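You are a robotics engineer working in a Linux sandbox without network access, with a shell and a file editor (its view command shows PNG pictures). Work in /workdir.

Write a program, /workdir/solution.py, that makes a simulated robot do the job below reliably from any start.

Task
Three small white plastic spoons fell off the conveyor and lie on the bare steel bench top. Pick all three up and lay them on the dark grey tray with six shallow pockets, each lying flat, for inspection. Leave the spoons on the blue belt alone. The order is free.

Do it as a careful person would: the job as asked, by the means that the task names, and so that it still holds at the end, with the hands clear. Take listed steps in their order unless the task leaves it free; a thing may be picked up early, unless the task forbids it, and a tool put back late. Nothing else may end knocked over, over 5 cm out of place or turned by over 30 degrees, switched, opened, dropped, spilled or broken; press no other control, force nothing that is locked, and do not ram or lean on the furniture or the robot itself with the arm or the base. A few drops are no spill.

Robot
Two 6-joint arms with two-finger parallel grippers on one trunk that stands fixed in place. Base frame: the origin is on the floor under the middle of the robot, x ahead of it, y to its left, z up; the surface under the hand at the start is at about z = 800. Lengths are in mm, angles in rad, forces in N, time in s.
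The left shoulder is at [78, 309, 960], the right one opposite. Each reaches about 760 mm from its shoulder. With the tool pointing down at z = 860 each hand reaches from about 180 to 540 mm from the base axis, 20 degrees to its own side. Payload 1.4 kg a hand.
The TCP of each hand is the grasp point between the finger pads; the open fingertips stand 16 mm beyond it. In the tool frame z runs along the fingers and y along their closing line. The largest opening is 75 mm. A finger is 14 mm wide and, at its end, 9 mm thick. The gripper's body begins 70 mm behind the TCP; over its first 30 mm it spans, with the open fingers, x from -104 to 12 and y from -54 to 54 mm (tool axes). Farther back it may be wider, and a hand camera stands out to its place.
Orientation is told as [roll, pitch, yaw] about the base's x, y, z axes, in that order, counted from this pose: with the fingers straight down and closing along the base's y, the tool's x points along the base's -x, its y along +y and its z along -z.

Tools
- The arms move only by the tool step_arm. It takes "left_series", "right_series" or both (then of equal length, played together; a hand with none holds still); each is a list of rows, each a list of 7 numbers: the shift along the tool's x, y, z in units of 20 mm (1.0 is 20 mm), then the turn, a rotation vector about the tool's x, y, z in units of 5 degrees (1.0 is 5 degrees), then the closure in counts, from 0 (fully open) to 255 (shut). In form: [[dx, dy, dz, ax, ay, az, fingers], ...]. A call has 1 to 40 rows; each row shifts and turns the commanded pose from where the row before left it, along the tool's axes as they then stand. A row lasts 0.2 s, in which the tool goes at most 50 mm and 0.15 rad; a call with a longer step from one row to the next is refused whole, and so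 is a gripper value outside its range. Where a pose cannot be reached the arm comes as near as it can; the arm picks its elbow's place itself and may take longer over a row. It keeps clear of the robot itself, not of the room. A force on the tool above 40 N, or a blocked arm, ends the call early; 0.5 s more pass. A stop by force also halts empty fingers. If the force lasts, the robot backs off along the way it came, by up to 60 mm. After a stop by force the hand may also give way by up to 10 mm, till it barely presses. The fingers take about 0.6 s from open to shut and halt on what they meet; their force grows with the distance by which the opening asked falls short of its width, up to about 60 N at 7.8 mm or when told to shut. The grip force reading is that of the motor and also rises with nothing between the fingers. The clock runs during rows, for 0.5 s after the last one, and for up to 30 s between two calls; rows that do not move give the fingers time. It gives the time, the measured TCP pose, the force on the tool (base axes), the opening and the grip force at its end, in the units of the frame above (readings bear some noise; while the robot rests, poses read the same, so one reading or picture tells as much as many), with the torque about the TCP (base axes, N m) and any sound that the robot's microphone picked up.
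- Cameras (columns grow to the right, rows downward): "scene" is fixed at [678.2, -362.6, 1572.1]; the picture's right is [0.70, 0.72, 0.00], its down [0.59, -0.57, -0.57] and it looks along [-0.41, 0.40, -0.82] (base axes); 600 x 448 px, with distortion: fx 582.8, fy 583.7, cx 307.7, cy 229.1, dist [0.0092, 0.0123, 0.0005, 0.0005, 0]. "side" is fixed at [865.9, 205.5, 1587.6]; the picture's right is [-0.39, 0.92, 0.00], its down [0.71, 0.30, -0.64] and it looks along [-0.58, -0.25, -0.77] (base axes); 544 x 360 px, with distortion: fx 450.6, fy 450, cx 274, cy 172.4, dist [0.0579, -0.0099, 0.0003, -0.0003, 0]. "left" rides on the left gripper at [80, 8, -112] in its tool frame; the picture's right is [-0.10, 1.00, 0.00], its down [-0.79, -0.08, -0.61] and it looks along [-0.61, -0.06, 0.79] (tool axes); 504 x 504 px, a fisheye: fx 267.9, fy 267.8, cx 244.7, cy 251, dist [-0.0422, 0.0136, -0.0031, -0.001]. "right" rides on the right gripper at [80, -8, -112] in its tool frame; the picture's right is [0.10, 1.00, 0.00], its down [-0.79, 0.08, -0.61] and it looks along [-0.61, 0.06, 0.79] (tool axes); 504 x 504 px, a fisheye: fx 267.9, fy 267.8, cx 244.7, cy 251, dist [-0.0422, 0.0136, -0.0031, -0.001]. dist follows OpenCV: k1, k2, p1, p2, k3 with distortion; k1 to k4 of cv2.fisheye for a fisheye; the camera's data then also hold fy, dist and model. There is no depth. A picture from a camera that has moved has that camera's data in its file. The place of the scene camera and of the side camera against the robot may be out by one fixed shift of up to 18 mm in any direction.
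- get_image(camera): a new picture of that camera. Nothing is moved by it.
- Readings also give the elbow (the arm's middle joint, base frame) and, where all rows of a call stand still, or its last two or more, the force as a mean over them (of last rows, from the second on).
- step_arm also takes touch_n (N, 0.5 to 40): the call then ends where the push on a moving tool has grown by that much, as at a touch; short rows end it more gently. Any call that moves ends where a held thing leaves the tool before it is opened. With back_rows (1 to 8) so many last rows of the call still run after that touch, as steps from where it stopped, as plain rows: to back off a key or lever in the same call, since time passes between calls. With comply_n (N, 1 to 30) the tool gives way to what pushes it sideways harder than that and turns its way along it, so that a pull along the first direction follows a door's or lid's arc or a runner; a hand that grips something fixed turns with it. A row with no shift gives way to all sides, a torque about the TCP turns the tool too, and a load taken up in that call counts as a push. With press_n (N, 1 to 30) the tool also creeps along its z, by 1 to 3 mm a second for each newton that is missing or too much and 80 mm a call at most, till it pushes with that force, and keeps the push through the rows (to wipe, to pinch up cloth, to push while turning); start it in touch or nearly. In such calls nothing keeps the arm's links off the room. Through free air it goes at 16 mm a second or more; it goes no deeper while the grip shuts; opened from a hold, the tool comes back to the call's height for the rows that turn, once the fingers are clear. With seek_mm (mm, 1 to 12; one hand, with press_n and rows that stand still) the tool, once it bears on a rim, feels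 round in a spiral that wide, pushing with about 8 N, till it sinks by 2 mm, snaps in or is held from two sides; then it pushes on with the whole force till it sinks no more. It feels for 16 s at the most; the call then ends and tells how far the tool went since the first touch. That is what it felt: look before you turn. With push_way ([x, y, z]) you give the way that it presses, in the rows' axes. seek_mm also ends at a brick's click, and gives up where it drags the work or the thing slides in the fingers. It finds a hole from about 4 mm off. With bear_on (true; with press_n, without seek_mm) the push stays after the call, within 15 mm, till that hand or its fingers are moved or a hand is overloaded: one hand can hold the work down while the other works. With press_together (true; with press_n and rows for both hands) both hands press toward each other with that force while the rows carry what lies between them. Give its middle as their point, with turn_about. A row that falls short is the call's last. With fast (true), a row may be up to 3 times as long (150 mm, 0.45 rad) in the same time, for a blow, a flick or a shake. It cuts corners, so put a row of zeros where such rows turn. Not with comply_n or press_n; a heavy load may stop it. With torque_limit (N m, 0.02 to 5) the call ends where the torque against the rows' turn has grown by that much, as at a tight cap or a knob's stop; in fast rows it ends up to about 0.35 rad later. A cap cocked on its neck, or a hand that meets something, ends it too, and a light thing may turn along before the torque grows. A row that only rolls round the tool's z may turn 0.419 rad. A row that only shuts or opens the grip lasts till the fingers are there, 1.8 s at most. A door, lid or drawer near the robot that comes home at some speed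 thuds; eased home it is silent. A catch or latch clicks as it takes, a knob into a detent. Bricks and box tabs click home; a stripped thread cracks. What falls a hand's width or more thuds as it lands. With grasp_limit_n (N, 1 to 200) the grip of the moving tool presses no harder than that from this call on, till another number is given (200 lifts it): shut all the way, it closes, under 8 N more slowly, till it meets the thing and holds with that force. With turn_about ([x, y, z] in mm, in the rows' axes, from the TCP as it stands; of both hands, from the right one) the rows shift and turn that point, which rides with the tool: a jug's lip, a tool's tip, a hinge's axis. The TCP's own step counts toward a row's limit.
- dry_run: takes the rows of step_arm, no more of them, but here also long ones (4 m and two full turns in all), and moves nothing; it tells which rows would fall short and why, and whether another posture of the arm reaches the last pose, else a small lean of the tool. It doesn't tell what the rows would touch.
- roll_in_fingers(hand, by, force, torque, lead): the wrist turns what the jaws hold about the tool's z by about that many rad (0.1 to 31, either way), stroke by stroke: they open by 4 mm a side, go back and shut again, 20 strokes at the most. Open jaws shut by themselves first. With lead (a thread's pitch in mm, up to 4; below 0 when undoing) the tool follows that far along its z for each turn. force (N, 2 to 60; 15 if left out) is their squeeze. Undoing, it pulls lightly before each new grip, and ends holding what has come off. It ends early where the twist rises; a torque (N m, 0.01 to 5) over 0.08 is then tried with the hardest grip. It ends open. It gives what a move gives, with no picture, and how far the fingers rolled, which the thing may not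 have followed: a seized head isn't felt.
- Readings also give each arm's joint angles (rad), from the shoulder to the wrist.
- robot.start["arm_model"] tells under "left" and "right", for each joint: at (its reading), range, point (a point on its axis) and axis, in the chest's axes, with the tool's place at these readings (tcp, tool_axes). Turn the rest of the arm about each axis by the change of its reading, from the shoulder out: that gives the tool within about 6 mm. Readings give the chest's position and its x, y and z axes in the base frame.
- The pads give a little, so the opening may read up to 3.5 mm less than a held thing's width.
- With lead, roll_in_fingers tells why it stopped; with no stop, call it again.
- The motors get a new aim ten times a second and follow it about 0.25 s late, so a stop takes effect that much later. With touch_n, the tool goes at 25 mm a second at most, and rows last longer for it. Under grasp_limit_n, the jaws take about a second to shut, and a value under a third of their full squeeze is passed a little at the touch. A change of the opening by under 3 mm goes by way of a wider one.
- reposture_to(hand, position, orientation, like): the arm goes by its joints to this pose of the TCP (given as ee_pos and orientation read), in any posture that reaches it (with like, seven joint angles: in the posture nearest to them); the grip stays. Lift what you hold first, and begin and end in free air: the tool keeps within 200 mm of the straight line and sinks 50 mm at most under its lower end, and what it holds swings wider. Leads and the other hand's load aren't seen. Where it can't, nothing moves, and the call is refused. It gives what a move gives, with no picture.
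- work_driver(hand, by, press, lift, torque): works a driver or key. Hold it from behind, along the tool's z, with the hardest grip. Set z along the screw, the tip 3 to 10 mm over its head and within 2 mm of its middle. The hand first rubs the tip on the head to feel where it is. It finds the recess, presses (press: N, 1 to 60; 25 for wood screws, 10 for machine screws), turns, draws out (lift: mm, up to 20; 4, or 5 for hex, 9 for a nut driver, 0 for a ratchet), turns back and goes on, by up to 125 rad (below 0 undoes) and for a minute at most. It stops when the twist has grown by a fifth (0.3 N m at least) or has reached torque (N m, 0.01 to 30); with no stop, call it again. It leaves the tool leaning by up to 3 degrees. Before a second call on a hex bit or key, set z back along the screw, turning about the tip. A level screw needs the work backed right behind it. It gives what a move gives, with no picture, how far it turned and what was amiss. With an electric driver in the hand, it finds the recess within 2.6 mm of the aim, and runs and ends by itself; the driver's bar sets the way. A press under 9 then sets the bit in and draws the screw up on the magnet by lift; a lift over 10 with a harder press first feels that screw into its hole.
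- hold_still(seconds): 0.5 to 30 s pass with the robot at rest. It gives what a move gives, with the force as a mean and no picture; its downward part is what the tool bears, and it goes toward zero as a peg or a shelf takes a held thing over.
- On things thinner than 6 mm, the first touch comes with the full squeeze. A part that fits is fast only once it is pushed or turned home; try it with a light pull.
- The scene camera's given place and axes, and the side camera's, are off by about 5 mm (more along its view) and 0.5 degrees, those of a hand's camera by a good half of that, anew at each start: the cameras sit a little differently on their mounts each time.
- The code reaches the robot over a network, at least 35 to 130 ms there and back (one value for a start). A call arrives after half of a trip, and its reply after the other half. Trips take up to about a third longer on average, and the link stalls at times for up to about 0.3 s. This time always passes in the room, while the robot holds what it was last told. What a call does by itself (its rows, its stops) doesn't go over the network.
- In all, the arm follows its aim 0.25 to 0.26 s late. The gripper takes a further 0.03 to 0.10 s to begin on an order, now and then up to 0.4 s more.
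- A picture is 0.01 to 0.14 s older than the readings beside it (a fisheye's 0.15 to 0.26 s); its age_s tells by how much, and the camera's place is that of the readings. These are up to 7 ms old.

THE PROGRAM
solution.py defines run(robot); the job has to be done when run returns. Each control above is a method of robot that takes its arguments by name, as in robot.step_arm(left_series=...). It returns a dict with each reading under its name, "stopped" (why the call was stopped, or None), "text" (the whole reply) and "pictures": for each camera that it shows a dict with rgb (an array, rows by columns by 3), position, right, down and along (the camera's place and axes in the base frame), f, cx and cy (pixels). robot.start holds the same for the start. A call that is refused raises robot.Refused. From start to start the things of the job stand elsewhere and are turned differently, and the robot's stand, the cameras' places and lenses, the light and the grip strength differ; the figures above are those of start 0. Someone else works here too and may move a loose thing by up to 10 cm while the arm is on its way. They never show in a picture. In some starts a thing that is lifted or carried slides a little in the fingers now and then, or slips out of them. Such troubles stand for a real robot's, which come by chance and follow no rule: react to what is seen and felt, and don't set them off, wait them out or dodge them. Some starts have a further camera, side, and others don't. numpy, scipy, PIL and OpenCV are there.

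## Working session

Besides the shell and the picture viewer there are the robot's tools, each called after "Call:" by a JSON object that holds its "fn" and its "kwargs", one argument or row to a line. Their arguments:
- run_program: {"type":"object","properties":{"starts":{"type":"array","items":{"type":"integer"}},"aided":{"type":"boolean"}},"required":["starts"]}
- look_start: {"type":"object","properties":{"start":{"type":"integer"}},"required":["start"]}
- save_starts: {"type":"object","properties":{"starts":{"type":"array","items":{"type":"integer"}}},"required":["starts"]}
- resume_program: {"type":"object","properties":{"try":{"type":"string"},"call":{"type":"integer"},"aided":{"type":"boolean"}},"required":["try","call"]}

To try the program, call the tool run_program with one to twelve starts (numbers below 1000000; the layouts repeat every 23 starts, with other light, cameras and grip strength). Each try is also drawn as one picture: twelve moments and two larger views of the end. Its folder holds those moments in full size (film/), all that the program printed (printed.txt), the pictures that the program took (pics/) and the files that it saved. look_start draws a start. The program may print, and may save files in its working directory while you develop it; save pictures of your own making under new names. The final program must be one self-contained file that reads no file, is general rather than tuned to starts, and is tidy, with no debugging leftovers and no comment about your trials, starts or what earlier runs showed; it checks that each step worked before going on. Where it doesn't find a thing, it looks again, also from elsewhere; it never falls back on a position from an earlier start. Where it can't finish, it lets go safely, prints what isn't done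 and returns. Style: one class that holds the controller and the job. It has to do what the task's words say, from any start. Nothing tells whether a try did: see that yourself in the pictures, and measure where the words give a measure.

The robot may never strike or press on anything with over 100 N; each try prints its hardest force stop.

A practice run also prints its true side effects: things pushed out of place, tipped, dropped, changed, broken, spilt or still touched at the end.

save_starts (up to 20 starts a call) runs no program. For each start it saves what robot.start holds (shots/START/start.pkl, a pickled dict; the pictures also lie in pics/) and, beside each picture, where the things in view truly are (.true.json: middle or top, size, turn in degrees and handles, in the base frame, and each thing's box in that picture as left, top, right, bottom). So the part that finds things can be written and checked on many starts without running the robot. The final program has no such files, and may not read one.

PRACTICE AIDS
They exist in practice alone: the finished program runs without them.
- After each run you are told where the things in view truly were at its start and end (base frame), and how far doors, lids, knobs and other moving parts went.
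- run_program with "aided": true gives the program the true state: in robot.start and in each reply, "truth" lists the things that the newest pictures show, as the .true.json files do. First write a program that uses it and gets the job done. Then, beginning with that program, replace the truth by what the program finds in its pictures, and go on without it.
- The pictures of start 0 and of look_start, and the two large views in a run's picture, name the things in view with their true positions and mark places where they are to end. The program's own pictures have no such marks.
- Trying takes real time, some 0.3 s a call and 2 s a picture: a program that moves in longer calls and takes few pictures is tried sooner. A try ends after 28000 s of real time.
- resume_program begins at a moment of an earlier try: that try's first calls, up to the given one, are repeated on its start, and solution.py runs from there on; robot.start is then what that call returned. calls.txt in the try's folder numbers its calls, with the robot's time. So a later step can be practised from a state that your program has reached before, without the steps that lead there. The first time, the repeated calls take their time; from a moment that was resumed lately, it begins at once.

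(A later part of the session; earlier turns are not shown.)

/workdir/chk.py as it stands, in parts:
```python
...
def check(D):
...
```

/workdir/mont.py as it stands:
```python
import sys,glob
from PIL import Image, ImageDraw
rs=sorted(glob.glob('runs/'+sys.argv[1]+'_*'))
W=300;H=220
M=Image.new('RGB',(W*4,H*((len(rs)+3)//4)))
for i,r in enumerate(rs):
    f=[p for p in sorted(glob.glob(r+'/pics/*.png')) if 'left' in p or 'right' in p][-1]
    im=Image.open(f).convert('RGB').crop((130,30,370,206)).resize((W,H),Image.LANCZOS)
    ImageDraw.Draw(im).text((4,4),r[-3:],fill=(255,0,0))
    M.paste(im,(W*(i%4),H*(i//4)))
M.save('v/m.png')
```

Call:
{"fn": "run_program", "kwargs": {
  "starts": [360,361,362,363,364,365,366,367,368,369,370,371]
}}

```text
start 360: the program ran to its end; ended at 266 s after 161 calls; force stops 0; side effects: none; picture: runs/055_start360/film.png
truly, at the start (base frame, mm): plastic spoon middle [332.0, 113.0, 803.0], turned -24.0 degrees; sample tray middle [357.0, -36.0, 805.0], turned 135.0 degrees; plastic spoon middle [461.0, -191.0, 803.0], turned -39.0 degrees; plastic spoon middle [337.0, -204.0, 803.0], turned -159.0 degrees; sample cup middle [523.0, 350.0, 828.0], turned -90.0 degrees; scrap cup middle [575.0, -435.0, 828.0], turned -90.0 degrees; catch tray middle [654.0, -121.0, 825.0], turned -90.0 degrees; measuring wheel middle [715.0, 44.0, 932.0], turned to -0.0 degrees (shut 0.0, open 360.0); encoder arm middle [731.0, 81.0, 929.0], turned to -0.0 degrees (shut 0.0, open 100.0); tare key middle [510.0, 457.0, 836.0], slid to -0.0 (shut 0.0, open 2.0); tub lid middle [648.0, 355.0, 856.0], turned -90.0 degrees; start button middle [572.0, -555.0, 874.0], slid to -0.0 (shut 0.0, open 4.0); batch tub middle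 [648.0, 355.0, 829.0], turned -90.0 degrees; scorched spoon middle [664.0, -456.0, 807.0], turned 86.0 degrees; inspection dish middle [695.0, -425.0, 808.0], turned -90.0 degrees
truly, at the end (base frame, mm): plastic spoon middle [359.0, 18.0, 808.0], turned -45.0 degrees; sample tray middle [357.0, -36.0, 805.0], turned 135.0 degrees; plastic spoon middle [304.0, -38.0, 808.0], turned 137.0 degrees; plastic spoon middle [355.0, -89.0, 808.0], turned 134.0 degrees; sample cup middle [523.0, 350.0, 828.0], turned -90.0 degrees; tare key middle [510.0, 457.0, 836.0], slid to -0.0 (shut 0.0, open 2.0); scrap cup middle [575.0, -435.0, 828.0], turned -90.0 degrees; start button middle [572.0, -555.0, 874.0], slid to -0.0 (shut 0.0, open 4.0); bench scale middle [578.0, 500.0, 821.0], turned -90.0 degrees; tub lid middle [648.0, 355.0, 856.0], turned -90.0 degrees; batch tub middle [648.0, 355.0, 829.0], turned -90.0 degrees; stop button middle [572.0, -625.0, 874.0], slid to -0.0 (shut 0.0, open 4.0)
truly, parts that move: measuring wheel turns from 0 (shut) to 360 (open) degrees: -0 at the start, -0 to -0 on the way, -0 at the end; encoder arm turns from 0 (shut) to 100 (open) degrees: -0 at the start, -0 to -0 on the way, -0 at the end; tare key slides from 0 (shut) to 2 (open) mm: -0 at the start, -0 to -0 on the way, -0 at the end; start button slides from 0 (shut) to 4 (open) mm: -0 at the start, -0 to -0 on the way, -0 at the end; speed dial turns from 0 (shut) to 120 (open) degrees: 0 at the start, 0 to 0 on the way, 0 at the end; stop button slides from 0 (shut) to 4 (open) mm: -0 at the start, -0 to -0 on the way, -0 at the end
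A spoon could not be taken where it was seen; looking again.
Done: all three spoons lie flat in pockets of the tray.

start 361: the program ran to its end; ended at 251 s after 157 calls; force stops 0; side effects: none; picture: runs/055_start361/film.png
truly, at the start (base frame, mm): plastic spoon middle [527.0, 224.0, 803.0], turned 16.0 degrees; sample tray middle [503.0, -108.0, 805.0], turned 6.0 degrees; plastic spoon middle [431.0, -288.0, 803.0], turned -114.0 degrees; plastic spoon middle [338.0, -137.0, 803.0], turned 134.0 degrees; tare key middle [587.0, 407.0, 836.0], slid to -0.0 (shut 0.0, open 2.0); sample cup middle [600.0, 300.0, 828.0], turned -90.0 degrees; bench scale middle [655.0, 450.0, 821.0], turned -90.0 degrees; scrap cup middle [625.0, -485.0, 828.0], turned -90.0 degrees; batch card middle [605.0, 625.0, 801.0], turned -86.0 degrees; catch tray middle [704.0, -171.0, 825.0], turned -90.0 degrees
truly, at the end (base frame, mm): plastic spoon middle [465.0, -73.0, 808.0], turned 4.0 degrees; sample tray middle [503.0, -108.0, 805.0], turned 6.0 degrees; plastic spoon middle [467.0, -112.0, 808.0], turned -175.0 degrees; plastic spoon middle [472.0, -150.0, 808.0], turned -175.0 degrees; tare key middle [587.0, 407.0, 836.0], slid to -0.0 (shut 0.0, open 2.0); sample cup middle [600.0, 300.0, 828.0], turned -90.0 degrees; scrap cup middle [625.0, -485.0, 828.0], turned -90.0 degrees
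truly, parts that move: tare key slides from 0 (shut) to 2 (open) mm: -0 at the start, -0 to -0 on the way, -0 at the end; encoder arm turns from 0 (shut) to 100 (open) degrees: -0 at the start, -0 to -0 on the way, -0 at the end; measuring wheel turns from 0 (shut) to 360 (open) degrees: -0 at the start, -0 to -0 on the way, -0 at the end; start button slides from 0 (shut) to 4 (open) mm: -0 at the start, -0 to -0 on the way, -0 at the end; speed dial turns from 0 (shut) to 120 (open) degrees: 0 at the start, 0 to 0 on the way, 0 at the end
Done: all three spoons lie flat in pockets of the tray.

start 362: the program ran to its end; ended at 239 s after 151 calls; force stops 0; side effects: none; picture: runs/055_start362/film.png
truly, at the start (base frame, mm): plastic spoon middle [350.0, 135.0, 803.0], turned 110.0 degrees; sample tray middle [323.0, -30.0, 805.0], turned 73.0 degrees; plastic spoon middle [271.0, -306.0, 803.0], turned 97.0 degrees; plastic spoon middle [287.0, -172.0, 803.0], turned -98.0 degrees; tare key middle [473.0, 407.0, 836.0], slid to -0.0 (shut 0.0, open 2.0); sample cup middle [486.0, 300.0, 828.0], turned -90.0 degrees; bench scale middle [541.0, 450.0, 821.0], turned -90.0 degrees; scrap cup middle [525.0, -485.0, 828.0], turned -90.0 degrees; catch tray middle [604.0, -171.0, 825.0], turned -90.0 degrees; batch card middle [491.0, 625.0, 801.0], turned -86.0 degrees; tub lid middle [611.0, 305.0, 856.0], turned -90.0 degrees; batch tub middle [611.0, 305.0, 829.0], turned -90.0 degrees; start button middle [522.0, -605.0, 874.0], slid to -0.0 (shut 0.0, open 4.0); plastic spoon middle [717.0, -159.0, 903.0], turned -125.0 degrees; scorched spoon middle [614.0, -506.0, 807.0], turned 86.0 degrees; inspection dish middle [645.0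, -475.0, 808.0], turned -90.0 degrees
truly, at the end (base frame, mm): plastic spoon middle [276.0, -55.0, 808.0], turned 73.0 degrees; sample tray middle [323.0, -30.0, 805.0], turned 73.0 degrees; plastic spoon middle [296.0, 18.0, 808.0], turned -105.0 degrees; plastic spoon middle [333.0, 6.0, 808.0], turned -106.0 degrees; tare key middle [473.0, 407.0, 836.0], slid to -0.0 (shut 0.0, open 2.0); sample cup middle [486.0, 300.0, 828.0], turned -90.0 degrees; scrap cup middle [525.0, -485.0, 828.0], turned -90.0 degrees; bench scale middle [541.0, 450.0, 821.0], turned -90.0 degrees; tub lid middle [611.0, 305.0, 856.0], turned -90.0 degrees; batch tub middle [611.0, 305.0, 829.0], turned -90.0 degrees; start button middle [522.0, -605.0, 874.0], slid to -0.0 (shut 0.0, open 4.0); batch card middle [491.0, 625.0, 801.0], turned -86.0 degrees; catch tray middle [604.0, -171.0, 825.0], turned -90.0 degrees; scorched spoon middle [614.0, -506.0, 807.0], turned 86.0 degrees; speed dial middle [595.0, -605.0, 883.0], turned to 0.0 degrees (shut 0.0, open 120.0)
truly, parts that move: tare key slides from 0 (shut) to 2 (open) mm: -0 at the start, -0 to -0 on the way, -0 at the end; start button slides from 0 (shut) to 4 (open) mm: -0 at the start, -0 to -0 on the way, -0 at the end; encoder arm turns from 0 (shut) to 100 (open) degrees: -0 at the start, -0 to -0 on the way, -0 at the end; measuring wheel turns from 0 (shut) to 360 (open) degrees: -0 at the start, -0 to -0 on the way, -0 at the end; pressure knob turns from 0 (shut) to 180 (open) degrees: 180 at the start, 180 to 180 on the way, 180 at the end; speed dial turns from 0 (shut) to 120 (open) degrees: 0 at the start, 0 to 0 on the way, 0 at the end
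Done: all three spoons lie flat in pockets of the tray.

start 363: the program ran to its end; ended at 291 s after 182 calls; force stops 0; side effects: none; picture: runs/055_start363/film.png
truly, at the start (base frame, mm): plastic spoon middle [403.0, 229.0, 803.0], turned -117.0 degrees; sample tray middle [387.0, -1.0, 805.0], turned -10.0 degrees; plastic spoon middle [497.0, -137.0, 803.0], turned -25.0 degrees; plastic spoon middle [360.0, -236.0, 803.0], turned -114.0 degrees; sample cup middle [575.0, 327.0, 828.0], turned -90.0 degrees; measuring wheel middle [715.0, -6.0, 932.0], turned to -0.0 degrees (shut 0.0, open 360.0); encoder arm middle [731.0, 31.0, 929.0], turned to -0.0 degrees (shut 0.0, open 100.0); catch tray middle [654.0, -171.0, 825.0], turned -90.0 degrees; tare key middle [562.0, 434.0, 836.0], slid to -0.0 (shut 0.0, open 2.0)
truly, at the end (base frame, mm): plastic spoon middle [355.0, 43.0, 808.0], turned -16.0 degrees; sample tray middle [387.0, -1.0, 805.0], turned -10.0 degrees; plastic spoon middle [417.0, -46.0, 808.0], turned -13.0 degrees; plastic spoon middle [346.0, -33.0, 808.0], turned 171.0 degrees; tare key middle [562.0, 434.0, 836.0], slid to -0.0 (shut 0.0, open 2.0); sample cup middle [575.0, 327.0, 828.0], turned -90.0 degrees; scrap cup middle [575.0, -485.0, 828.0], turned -90.0 degrees; start button middle [572.0, -605.0, 874.0], slid to -0.0 (shut 0.0, open 4.0); bench scale middle [630.0, 477.0, 821.0], turned -90.0 degrees
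truly, parts that move: measuring wheel turns from 0 (shut) to 360 (open) degrees: -0 at the start, -0 to -0 on the way, -0 at the end; encoder arm turns from 0 (shut) to 100 (open) degrees: -0 at the start, -0 to -0 on the way, -0 at the end; tare key slides from 0 (shut) to 2 (open) mm: -0 at the start, -0 to -0 on the way, -0 at the end; start button slides from 0 (shut) to 4 (open) mm: -0 at the start, -0 to -0 on the way, -0 at the end
A spoon slipped out of the fingers; looking for it.
Done: all three spoons lie flat in pockets of the tray.

start 364: the program ran to its end; ended at 235 s after 155 calls; force stops 0; side effects: none; picture: runs/055_start364/film.png
truly, at the start (base frame, mm): plastic spoon middle [425.0, 184.0, 803.0], turned -87.0 degrees; sample tray middle [405.0, 70.0, 805.0], turned -7.0 degrees; plastic spoon middle [348.0, -238.0, 803.0], turned -129.0 degrees; plastic spoon middle [408.0, -53.0, 803.0], turned 88.0 degrees; sample cup middle [498.0, 400.0, 828.0], turned -90.0 degrees; measuring wheel middle [715.0, 94.0, 932.0], turned to -0.0 degrees (shut 0.0, open 360.0); catch tray middle [654.0, -71.0, 825.0], turned -90.0 degrees; tare key middle [485.0, 507.0, 836.0], slid to -0.0 (shut 0.0, open 2.0); tub lid middle [623.0, 405.0, 856.0], turned -90.0 degrees; encoder arm middle [731.0, 131.0, 929.0], turned to -0.0 degrees (shut 0.0, open 100.0)
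truly, at the end (base frame, mm): plastic spoon middle [374.0, 112.0, 808.0], turned -5.0 degrees; sample tray middle [405.0, 70.0, 805.0], turned -7.0 degrees; plastic spoon middle [372.0, 74.0, 808.0], turned 173.0 degrees; plastic spoon middle [364.0, 36.0, 808.0], turned -6.0 degrees; sample cup middle [498.0, 400.0, 828.0], turned -90.0 degrees; tare key middle [485.0, 507.0, 836.0], slid to -0.0 (shut 0.0, open 2.0); scrap cup middle [575.0, -385.0, 828.0], turned -90.0 degrees; start button middle [572.0, -505.0, 874.0], slid to -0.0 (shut 0.0, open 4.0); tub lid middle [623.0, 405.0, 856.0], turned -90.0 degrees; bench scale middle [553.0, 550.0, 821.0], turned -90.0 degrees; batch tub middle [623.0, 405.0, 829.0], turned -90.0 degrees; stop button middle [572.0, -575.0, 874.0], slid to -0.0 (shut 0.0, open 4.0); speed dial middle [645.0, -505.0, 883.0], turned to 0.0 degrees (shut 0.0, open 120.0)
truly, parts that move: measuring wheel turns from 0 (shut) to 360 (open) degrees: -0 at the start, -0 to -0 on the way, -0 at the end; tare key slides from 0 (shut) to 2 (open) mm: -0 at the start, -0 to -0 on the way, -0 at the end; encoder arm turns from 0 (shut) to 100 (open) degrees: -0 at the start, -0 to -0 on the way, -0 at the end; start button slides from 0 (shut) to 4 (open) mm: -0 at the start, -0 to -0 on the way, -0 at the end; stop button slides from 0 (shut) to 4 (open) mm: -0 at the start, -0 to -0 on the way, -0 at the end; speed dial turns from 0 (shut) to 120 (open) degrees: 0 at the start, 0 to 0 on the way, 0 at the end; direction switch turns from 0 (shut) to 60 (open) degrees: 0 at the start, 0 to 0 on the way, 0 at the end
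Done: all three spoons lie flat in pockets of the tray.

start 365: the program ran to its end; ended at 250 s after 163 calls; force stops 0; side effects: none; picture: runs/055_start365/film.png
truly, at the start (base frame, mm): plastic spoon middle [573.0, 139.0, 803.0], turned -156.0 degrees; sample tray middle [386.0, 27.0, 805.0], turned 179.0 degrees; plastic spoon middle [486.0, -189.0, 803.0], turned -20.0 degrees; plastic spoon middle [364.0, -284.0, 803.0], turned 148.0 degrees; tare key middle [562.0, 439.0, 836.0], slid to -0.0 (shut 0.0, open 2.0); sample cup middle [575.0, 332.0, 828.0], turned -90.0 degrees; catch tray middle [654.0, -171.0, 825.0], turned -90.0 degrees; bench scale middle [630.0, 482.0, 821.0], turned -90.0 degrees; batch card middle [580.0, 657.0, 801.0], turned -86.0 degrees; measuring wheel middle [715.0, -6.0, 932.0], turned to -0.0 degrees (shut 0.0, open 360.0)
truly, at the end (base frame, mm): plastic spoon middle [424.0, 65.0, 808.0], turned -178.0 degrees; sample tray middle [386.0, 27.0, 805.0], turned 179.0 degrees; plastic spoon middle [423.0, -10.0, 808.0], turned 0.0 degrees; plastic spoon middle [350.0, -11.0, 808.0], turned 175.0 degrees; tare key middle [562.0, 439.0, 836.0], slid to -0.0 (shut 0.0, open 2.0); sample cup middle [575.0, 332.0, 828.0], turned -90.0 degrees; scrap cup middle [575.0, -485.0, 828.0], turned -90.0 degrees; start button middle [572.0, -605.0, 874.0], slid to -0.0 (shut 0.0, open 4.0); bench scale middle [630.0, 482.0, 821.0], turned -90.0 degrees
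truly, parts that move: tare key slides from 0 (shut) to 2 (open) mm: -0 at the start, -0 to -0 on the way, -0 at the end; measuring wheel turns from 0 (shut) to 360 (open) degrees: -0 at the start, -0 to -0 on the way, -0 at the end; start button slides from 0 (shut) to 4 (open) mm: -0 at the start, -0 to -0 on the way, -0 at the end; encoder arm turns from 0 (shut) to 100 (open) degrees: -0 at the start, -0 to -0 on the way, -0 at the end; speed dial turns from 0 (shut) to 120 (open) degrees: 0 at the start, 0 to 0 on the way, 0 at the end; stop button slides from 0 (shut) to 4 (open) mm: -0 at the start, -0 to -0 on the way, -0 at the end
Done: all three spoons lie flat in pockets of the tray.

start 366: the program ran to its end; ended at 246 s after 153 calls; force stops 0; side effects: none; picture: runs/055_start366/film.png
truly, at the start (base frame, mm): plastic spoon middle [361.0, 173.0, 803.0], turned -115.0 degrees; sample tray middle [348.0, -52.0, 805.0], turned -92.0 degrees; plastic spoon middle [487.0, -250.0, 803.0], turned 5.0 degrees; plastic spoon middle [381.0, -271.0, 803.0], turned 16.0 degrees; tare key middle [512.0, 407.0, 836.0], slid to -0.0 (shut 0.0, open 2.0); sample cup middle [525.0, 300.0, 828.0], turned -90.0 degrees; bench scale middle [580.0, 450.0, 821.0], turned -90.0 degrees; batch card middle [530.0, 625.0, 801.0], turned -86.0 degrees; scrap cup middle [575.0, -485.0, 828.0], turned -90.0 degrees; tub lid middle [650.0, 305.0, 856.0], turned -90.0 degrees; batch tub middle [650.0, 305.0, 829.0], turned -90.0 degrees; catch tray middle [654.0, -171.0, 825.0], turned -90.0 degrees
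truly, at the end (base frame, mm): plastic spoon middle [349.0, -18.0, 808.0], turned 88.0 degrees; sample tray middle [348.0, -52.0, 805.0], turned -92.0 degrees; plastic spoon middle [311.0, -14.0, 808.0], turned 89.0 degrees; plastic spoon middle [387.0, -17.0, 808.0], turned 89.0 degrees; tare key middle [512.0, 407.0, 836.0], slid to -0.0 (shut 0.0, open 2.0); sample cup middle [525.0, 300.0, 828.0], turned -90.0 degrees; bench scale middle [580.0, 450.0, 821.0], turned -90.0 degrees; scrap cup middle [575.0, -485.0, 828.0], turned -90.0 degrees; tub lid middle [650.0, 305.0, 856.0], turned -90.0 degrees; batch tub middle [650.0, 305.0, 829.0], turned -90.0 degrees; start button middle [572.0, -605.0, 874.0], slid to -0.0 (shut 0.0, open 4.0); batch card middle [530.0, 625.0, 801.0], turned -86.0 degrees
truly, parts that move: tare key slides from 0 (shut) to 2 (open) mm: -0 at the start, -0 to -0 on the way, -0 at the end; start button slides from 0 (shut) to 4 (open) mm: -0 at the start, -0 to -0 on the way, -0 at the end; encoder arm turns from 0 (shut) to 100 (open) degrees: -0 at the start, -0 to -0 on the way, -0 at the end; measuring wheel turns from 0 (shut) to 360 (open) degrees: -0 at the start, -0 to -0 on the way, -0 at the end; speed dial turns from 0 (shut) to 120 (open) degrees: 0 at the start, 0 to 0 on the way, 0 at the end
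Done: all three spoons lie flat in pockets of the tray.

start 367: the program ran to its end; ended at 282 s after 172 calls; force stops 0; side effects: none; picture: runs/055_start367/film.png
truly, at the start (base frame, mm): plastic spoon middle [466.0, 128.0, 803.0], turned -168.0 degrees; sample tray middle [295.0, 11.0, 805.0], turned 141.0 degrees; plastic spoon middle [399.0, -224.0, 803.0], turned -157.0 degrees; plastic spoon middle [325.0, -260.0, 803.0], turned 146.0 degrees; tare key middle [452.0, 457.0, 836.0], slid to -0.0 (shut 0.0, open 2.0); sample cup middle [465.0, 350.0, 828.0], turned -90.0 degrees; bench scale middle [520.0, 500.0, 821.0], turned -90.0 degrees; tub lid middle [590.0, 355.0, 856.0], turned -90.0 degrees; scrap cup middle [525.0, -435.0, 828.0], turned -90.0 degrees; batch tub middle [590.0, 355.0, 829.0], turned -90.0 degrees; batch card middle [470.0, 675.0, 801.0], turned -86.0 degrees; catch tray middle [604.0, -121.0, 825.0], turned -90.0 degrees; start button middle [522.0, -555.0, 874.0], slid to -0.0 (shut 0.0, open 4.0); scorched spoon middle [614.0, -456.0, 807.0], turned 86.0 degrees; plastic spoon middle [717.0, -109.0, 903.0], turned -125.0 degrees; inspection dish middle [645.0, -425.0, 808.0], turned -90.0 degrees
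truly, at the end (base frame, mm): plastic spoon middle [349.0, 17.0, 808.0], turned 142.0 degrees; sample tray middle [295.0, 11.0, 805.0], turned 141.0 degrees; plastic spoon middle [241.0, 4.0, 808.0], turned -41.0 degrees; plastic spoon middle [299.0, -42.0, 808.0], turned 141.0 degrees; sample cup middle [465.0, 350.0, 828.0], turned -90.0 degrees; tare key middle [452.0, 457.0, 836.0], slid to -0.0 (shut 0.0, open 2.0); scrap cup middle [525.0, -435.0, 828.0], turned -90.0 degrees; tub lid middle [590.0, 355.0, 856.0], turned -90.0 degrees; bench scale middle [520.0, 500.0, 821.0], turned -90.0 degrees; start button middle [522.0, -555.0, 874.0], slid to -0.0 (shut 0.0, open 4.0); batch tub middle [590.0, 355.0, 829.0], turned -90.0 degrees; stop button middle [522.0, -625.0, 874.0], slid to -0.0 (shut 0.0, open 4.0); speed dial middle [595.0, -555.0, 883.0], turned to 0.0 degrees (shut 0.0, open 120.0); scorched spoon middle [614.0, -456.0, 807.0], turned 86.0 degrees; inspection dish middle [645.0, -425.0, 808.0], turned -90.0 degrees
truly, parts that move: tare key slides from 0 (shut) to 2 (open) mm: -0 at the start, -0 to -0 on the way, -0 at the end; start button slides from 0 (shut) to 4 (open) mm: -0 at the start, -0 to -0 on the way, -0 at the end; stop button slides from 0 (shut) to 4 (open) mm: -0 at the start, -0 to -0 on the way, -0 at the end; speed dial turns from 0 (shut) to 120 (open) degrees: 0 at the start, 0 to 0 on the way, 0 at the end; encoder arm turns from 0 (shut) to 100 (open) degrees: -0 at the start, -0 to -0 on the way, -0 at the end; measuring wheel turns from 0 (shut) to 360 (open) degrees: -0 at the start, -0 to -0 on the way, -0 at the end
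A spoon could not be taken where it was seen; looking again.
A spoon could not be taken where it was seen; looking again.
Done: all three spoons lie flat in pockets of the tray.

start 368: the program ran to its end; ended at 268 s after 174 calls; force stops 0; side effects: none; picture: runs/055_start368/film.png
truly, at the start (base frame, mm): plastic spoon middle [538.0, 152.0, 803.0], turned -21.0 degrees; sample tray middle [432.0, -23.0, 805.0], turned -85.0 degrees; plastic spoon middle [382.0, -265.0, 803.0], turned 163.0 degrees; plastic spoon middle [392.0, -158.0, 803.0], turned 15.0 degrees; tare key middle [533.0, 407.0, 836.0], slid to -0.0 (shut 0.0, open 2.0); sample cup middle [546.0, 300.0, 828.0], turned -90.0 degrees; bench scale middle [601.0, 450.0, 821.0], turned -90.0 degrees; batch card middle [551.0, 625.0, 801.0], turned -86.0 degrees; catch tray middle [704.0, -171.0, 825.0], turned -90.0 degrees; scrap cup middle [625.0, -485.0, 828.0], turned -90.0 degrees; tub lid middle [671.0, 305.0, 856.0], turned -90.0 degrees; batch tub middle [671.0, 305.0, 829.0], turned -90.0 degrees
truly, at the end (base frame, mm): plastic spoon middle [395.0, -62.0, 808.0], turned -84.0 degrees; sample tray middle [432.0, -23.0, 805.0], turned -85.0 degrees; plastic spoon middle [434.0, -56.0, 808.0], turned -84.0 degrees; plastic spoon middle [391.0, 11.0, 808.0], turned 94.0 degrees; tare key middle [533.0, 407.0, 836.0], slid to -0.0 (shut 0.0, open 2.0); sample cup middle [546.0, 300.0, 828.0], turned -90.0 degrees; bench scale middle [601.0, 450.0, 821.0], turned -90.0 degrees; scrap cup middle [625.0, -485.0, 828.0], turned -90.0 degrees
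truly, parts that move: tare key slides from 0 (shut) to 2 (open) mm: -0 at the start, -0 to -0 on the way, -0 at the end; encoder arm turns from 0 (shut) to 100 (open) degrees: -0 at the start, -0 to -0 on the way, -0 at the end; measuring wheel turns from 0 (shut) to 360 (open) degrees: -0 at the start, -0 to -0 on the way, -0 at the end; start button slides from 0 (shut) to 4 (open) mm: -0 at the start, -0 to -0 on the way, -0 at the end
Done: all three spoons lie flat in pockets of the tray.

start 369: the program ran to its end; ended at 669 s after 439 calls; force stops 0; side effects: none; picture: runs/055_start369/film.png
truly, at the start (base frame, mm): plastic spoon middle [303.0, 42.0, 803.0], turned -76.0 degrees; sample tray middle [457.0, 80.0, 805.0], turned 174.0 degrees; plastic spoon middle [402.0, -186.0, 803.0], turned 151.0 degrees; plastic spoon middle [294.0, -184.0, 803.0], turned 162.0 degrees; sample cup middle [560.0, 300.0, 828.0], turned -90.0 degrees; catch tray middle [654.0, -171.0, 825.0], turned -90.0 degrees; tare key middle [547.0, 407.0, 836.0], slid to -0.0 (shut 0.0, open 2.0); measuring wheel middle [715.0, -6.0, 932.0], turned to -0.0 degrees (shut 0.0, open 360.0); encoder arm middle [731.0, 31.0, 929.0], turned to -0.0 degrees (shut 0.0, open 100.0); tub lid middle [685.0, 305.0, 856.0], turned -90.0 degrees; batch tub middle [685.0, 305.0, 829.0], turned -90.0 degrees
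truly, at the end (base frame, mm): plastic spoon middle [424.0, 123.0, 808.0], turned -5.0 degrees; sample tray middle [457.0, 80.0, 805.0], turned 174.0 degrees; plastic spoon middle [420.0, 45.0, 808.0], turned 174.0 degrees; plastic spoon middle [420.0, 82.0, 808.0], turned 178.0 degrees; tare key middle [547.0, 407.0, 836.0], slid to -0.0 (shut 0.0, open 2.0); sample cup middle [560.0, 300.0, 828.0], turned -90.0 degrees; scrap cup middle [575.0, -485.0, 828.0], turned -90.0 degrees; bench scale middle [615.0, 450.0, 821.0], turned -90.0 degrees; start button middle [572.0, -605.0, 874.0], slid to -0.0 (shut 0.0, open 4.0)
truly, parts that move: tare key slides from 0 (shut) to 2 (open) mm: -0 at the start, -0 to -0 on the way, -0 at the end; measuring wheel turns from 0 (shut) to 360 (open) degrees: -0 at the start, -0 to -0 on the way, -0 at the end; encoder arm turns from 0 (shut) to 100 (open) degrees: -0 at the start, -0 to -0 on the way, -0 at the end; start button slides from 0 (shut) to 4 (open) mm: -0 at the start, -0 to -0 on the way, -0 at the end; speed dial turns from 0 (shut) to 120 (open) degrees: 0 at the start, 0 to 0 on the way, 0 at the end
A spoon slipped out of the fingers; looking for it.
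A spoon could not be taken where it was seen; looking again.
A spoon could not be taken where it was seen; looking again.
Sliding a spoon that lies badly.
A spoon slipped out of the fingers; looking for it.
Setting a spoon down on the bench, to take it anew.
Sliding a spoon that lies badly.
Done: all three spoons lie flat in pockets of the tray.

start 370: the program ran to its end; ended at 284 s after 182 calls; force stops 0; side effects: none; picture: runs/055_start370/film.png
truly, at the start (base frame, mm): plastic spoon middle [426.0, 174.0, 803.0], turned -16.0 degrees; sample tray middle [404.0, 67.0, 805.0], turned 170.0 degrees; plastic spoon middle [466.0, -157.0, 803.0], turned -73.0 degrees; plastic spoon middle [342.0, -206.0, 803.0], turned -46.0 degrees; tare key middle [522.0, 457.0, 836.0], slid to -0.0 (shut 0.0, open 2.0); catch tray middle [604.0, -121.0, 825.0], turned -90.0 degrees; sample cup middle [535.0, 350.0, 828.0], turned -90.0 degrees; scrap cup middle [525.0, -435.0, 828.0], turned -90.0 degrees; bench scale middle [590.0, 500.0, 821.0], turned -90.0 degrees; plastic spoon middle [717.0, -109.0, 903.0], turned -125.0 degrees; measuring wheel middle [665.0, 44.0, 932.0], turned to -0.0 degrees (shut 0.0, open 360.0); batch card middle [540.0, 675.0, 801.0], turned -86.0 degrees; scorched spoon middle [614.0, -456.0, 807.0], turned 86.0 degrees; inspection dish middle [645.0, -425.0, 808.0], turned -90.0 degrees; plastic spoon middle [761.0, -171.0, 907.0], turned 76.0 degrees; start button middle [522.0, -555.0, 874.0], slid to -0.0 (shut 0.0, open 4.0)
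truly, at the end (base frame, mm): plastic spoon middle [369.0, 73.0, 808.0], turned -12.0 degrees; sample tray middle [404.0, 67.0, 805.0], turned 170.0 degrees; plastic spoon middle [361.0, 36.0, 808.0], turned 166.0 degrees; plastic spoon middle [372.0, 111.0, 808.0], turned 165.0 degrees; sample cup middle [535.0, 350.0, 828.0], turned -90.0 degrees; tare key middle [522.0, 457.0, 836.0], slid to -0.0 (shut 0.0, open 2.0); scrap cup middle [525.0, -435.0, 828.0], turned -90.0 degrees; start button middle [522.0, -555.0, 874.0], slid to -0.0 (shut 0.0, open 4.0); stop button middle [522.0, -625.0, 874.0], slid to -0.0 (shut 0.0, open 4.0); bench scale middle [590.0, 500.0, 821.0], turned -90.0 degrees; speed dial middle [595.0, -555.0, 883.0], turned to 0.0 degrees (shut 0.0, open 120.0); tub lid middle [660.0, 355.0, 856.0], turned -90.0 degrees
truly, parts that move: tare key slides from 0 (shut) to 2 (open) mm: -0 at the start, -0 to -0 on the way, -0 at the end; measuring wheel turns from 0 (shut) to 360 (open) degrees: -0 at the start, -0 to -0 on the way, -0 at the end; start button slides from 0 (shut) to 4 (open) mm: -0 at the start, -0 to -0 on the way, -0 at the end; stop button slides from 0 (shut) to 4 (open) mm: -0 at the start, -0 to -0 on the way, -0 at the end; speed dial turns from 0 (shut) to 120 (open) degrees: 0 at the start, 0 to 0 on the way, 0 at the end; encoder arm turns from 0 (shut) to 100 (open) degrees: -0 at the start, -0 to -0 on the way, -0 at the end
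A spoon slipped out of the fingers; looking for it.
Done: all three spoons lie flat in pockets of the tray.

start 371: the program ran to its end; ended at 252 s after 158 calls; force stops 0; side effects: none; picture: runs/055_start371/film.png
truly, at the start (base frame, mm): plastic spoon middle [272.0, 61.0, 803.0], turned -67.0 degrees; sample tray middle [331.0, -84.0, 805.0], turned -173.0 degrees; plastic spoon middle [333.0, -265.0, 803.0], turned -106.0 degrees; plastic spoon middle [262.0, -317.0, 803.0], turned 1.0 degrees; scrap cup middle [525.0, -485.0, 828.0], turned -90.0 degrees; start button middle [522.0, -605.0, 874.0], slid to -0.0 (shut 0.0, open 4.0); catch tray middle [604.0, -171.0, 825.0], turned -90.0 degrees; sample cup middle [440.0, 300.0, 828.0], turned -90.0 degrees; scorched spoon middle [614.0, -506.0, 807.0], turned 86.0 degrees; measuring wheel middle [665.0, -6.0, 932.0], turned to -0.0 degrees (shut 0.0, open 360.0); inspection dish middle [645.0, -475.0, 808.0], turned -90.0 degrees; speed dial middle [595.0, -605.0, 883.0], turned to 0.0 degrees (shut 0.0, open 120.0); encoder arm middle [681.0, 31.0, 929.0], turned to -0.0 degrees (shut 0.0, open 100.0); stop button middle [522.0, -675.0, 874.0], slid to -0.0 (shut 0.0, open 4.0); tub lid middle [565.0, 305.0, 856.0], turned -90.0 degrees; plastic spoon middle [717.0, -159.0, 903.0], turned -125.0 degrees
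truly, at the end (base frame, mm): plastic spoon middle [369.0, -79.0, 808.0], turned -170.0 degrees; sample tray middle [331.0, -84.0, 805.0], turned -173.0 degrees; plastic spoon middle [372.0, -117.0, 808.0], turned -173.0 degrees; plastic spoon middle [362.0, -41.0, 808.0], turned 9.0 degrees; tare key middle [427.0, 407.0, 836.0], slid to -0.0 (shut 0.0, open 2.0); sample cup middle [440.0, 300.0, 828.0], turned -90.0 degrees; bench scale middle [495.0, 450.0, 821.0], turned -90.0 degrees; scrap cup middle [525.0, -485.0, 828.0], turned -90.0 degrees; tub lid middle [565.0, 305.0, 856.0], turned -90.0 degrees; batch tub middle [565.0, 305.0, 829.0], turned -90.0 degrees; start button middle [522.0, -605.0, 874.0], slid to -0.0 (shut 0.0, open 4.0); batch card middle [445.0, 625.0, 801.0], turned -86.0 degrees; catch tray middle [604.0, -171.0, 825.0], turned -90.0 degrees; scorched spoon middle [614.0, -506.0, 807.0], turned 86.0 degrees; speed dial middle [595.0, -605.0, 883.0], turned to 0.0 degrees (shut 0.0, open 120.0); stop button middle [522.0, -675.0, 874.0], slid to -0.0 (shut 0.0, open 4.0)
truly, parts that move: start button slides from 0 (shut) to 4 (open) mm: -0 at the start, -0 to -0 on the way, -0 at the end; measuring wheel turns from 0 (shut) to 360 (open) degrees: -0 at the start, -0 to -0 on the way, -0 at the end; speed dial turns from 0 (shut) to 120 (open) degrees: 0 at the start, 0 to 0 on the way, 0 at the end; encoder arm turns from 0 (shut) to 100 (open) degrees: -0 at the start, -0 to -0 on the way, -0 at the end; stop button slides from 0 (shut) to 4 (open) mm: -0 at the start, -0 to -0 on the way, -0 at the end; tare key slides from 0 (shut) to 2 (open) mm: -0 at the start, -0 to -0 on the way, -0 at the end
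Done: all three spoons lie flat in pockets of the tray.
```

```bash
cd /workdir && python - <<'E'
from chk import check
check({360:((357,-36,135),[(359,18,808,-45),(304,-38,808,137),(355,-89,808,134)]),
361:((503,-108,6),[(465,-73,808,4),(467,-112,808,-175),(472,-150,808,-175)]),
362:((323,-30,73),[(276,-55,808,73),(296,18,808,-105),(333,6,808,-106)]),
363:((387,-1,-10),[(355,43,808,-16),(417,-46,808,-13),(346,-33,808,171)]),
364:((405,70,-7),[(374,112,808,-5),(372,74,808,173),(364,36,808,-6)]),
365:((386,27,179),[(424,65,808,-178),(423,-10,808,0),(350,-11,808,175)]),
366:((348,-52,-92),[(349,-18,808,88),(311,-14,808,89),(387,-17,808,89)]),
367:((295,11,141),[(349,17,808,142),(241,4,808,-41),(299,-42,808,141)]),
368:((432,-23,-85),[(395,-62,808,-84),(434,-56,808,-84),(391,11,808,94)]),
369:((457,80,174),[(424,123,808,-5),(420,45,808,174),(420,82,808,178)]),
370:((404,67,170),[(369,73,808,-12),(361,36,808,166),(372,111,808,165)]),
371:((331,-84,-173),[(369,-79,808,-170),(372,-117,808,-173),(362,-41,808,9)])})
E
python mont.py 055
for k in "slipped" "could not be taken" "Sliding" "Setting" "Not done" "Done:"; do echo "$k: $(grep -l "$k" runs/05[135]_*/printed.txt | sed 's/.*start//;s/\/.*//' | tr '\n' ' ')"; done; md5sum solution.py runs/055_start371/solution.py runs/051_start347/solution.py
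```

```text
360 [(3, (1, -1), 808, 0), (5, (0, 0), 808, 2), (2, (0, 0), 808, -1)]
361 [(2, (2, 0), 808, -2), (1, (0, 0), 808, -1), (0, (1, 0), 808, -1)]
362 [(2, (-1, -1), 808, 0), (5, (2, 1), 808, 2), (4, (1, 1), 808, 1)]
363 [(2, (-3, -1), 808, -6), (3, (1, 0), 808, -3), (0, (1, 0), 808, 1)]
364 [(2, (0, -1), 808, 2), (1, (3, 0), 808, 0), (0, (0, 0), 808, 1)]
365 [(0, (-1, 0), 808, 3), (2, (-1, -3), 808, 1), (5, (-1, 0), 808, -4)]
366 [(1, (2, 0), 808, 0), (0, (0, 1), 808, 1), (2, (0, -1), 808, 1)]
367 [(0, (-2, 0), 808, 1), (5, (1, 1), 808, -2), (2, (0, 0), 808, 0)]
368 [(3, (-1, -1), 808, 1), (4, (-3, -1), 808, 1), (0, (-1, 1), 808, -1)]
369 [(3, (1, 0), 808, 1), (5, (-3, 0), 808, 0), (4, (1, 2), 808, 4)]
370 [(4, (-1, 0), 808, -2), (5, (1, -1), 808, -4), (3, (3, 1), 808, -5)]
371 [(1, (-2, 0), 808, 3), (2, (0, -1), 808, 0), (0, (0, 0), 808, 2)]
slipped: 348 356 363 369 370 
could not be taken: 336 340 344 345 346 347 349 351 353 356 360 367 369 
Sliding: 336 356 357 358 369 
Setting: 369 
Not done: 347 
Done:: 336 337 338 339 340 341 342 343 344 345 346 348 349 350 351 352 353 354 355 356 357 358 359 360 361 362 363 364 365 366 367 368 369 370 371 
12894728a0d3fff9dd32c02ac8802c62  solution.py
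12894728a0d3fff9dd32c02ac8802c62  runs/055_start371/solution.py
12894728a0d3fff9dd32c02ac8802c62  runs/051_start347/solution.py
```

View /workdir/v/m.png

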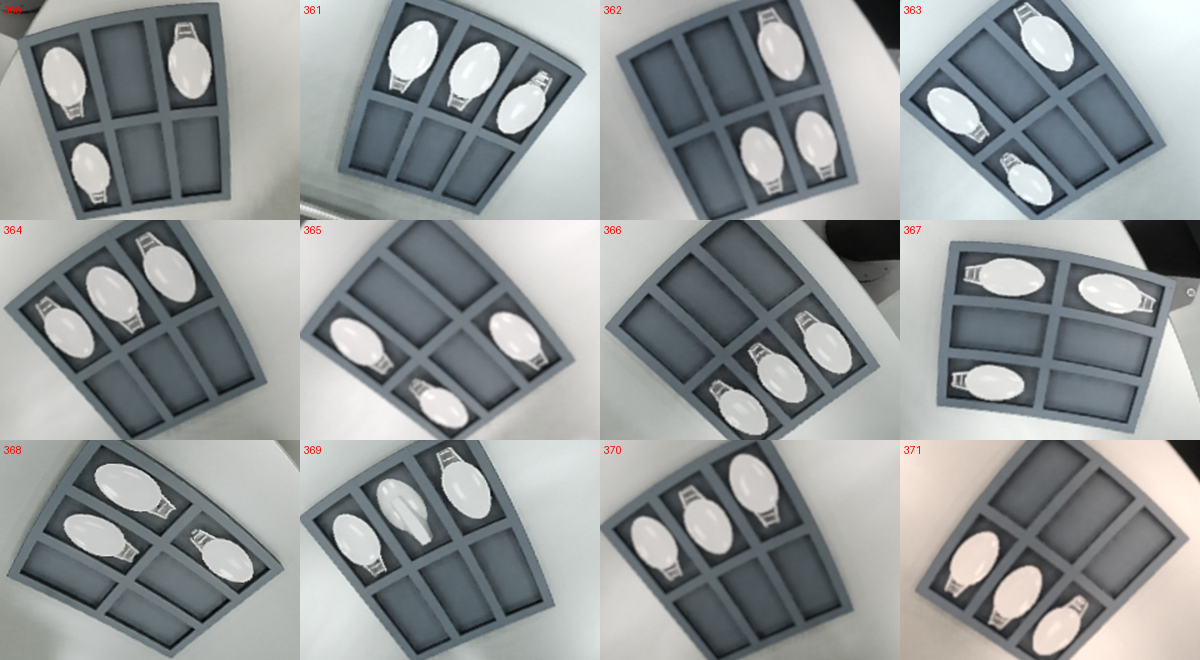

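View /workdir/runs/055_start369/film.png

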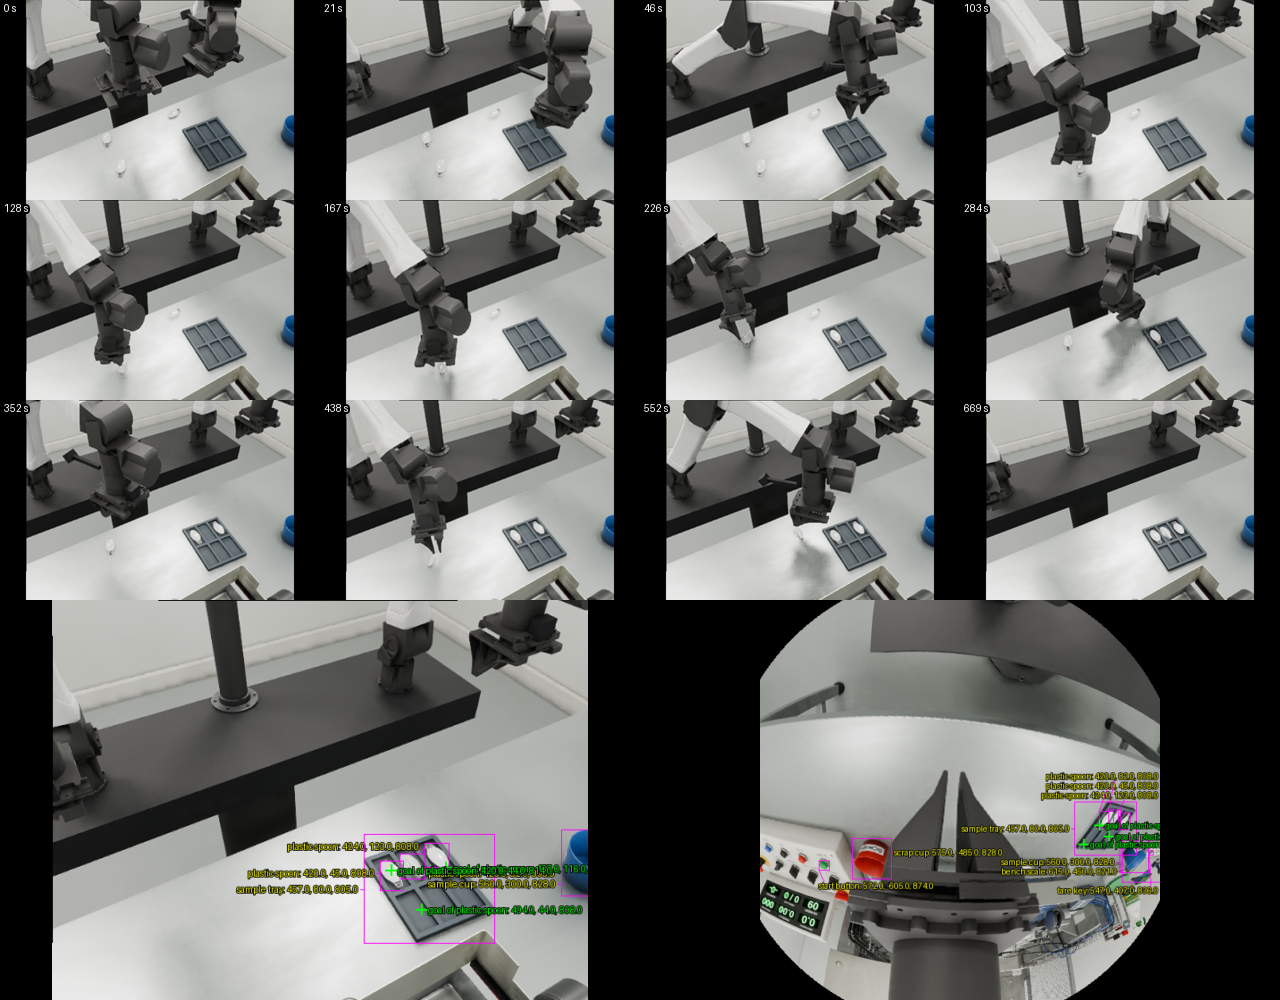

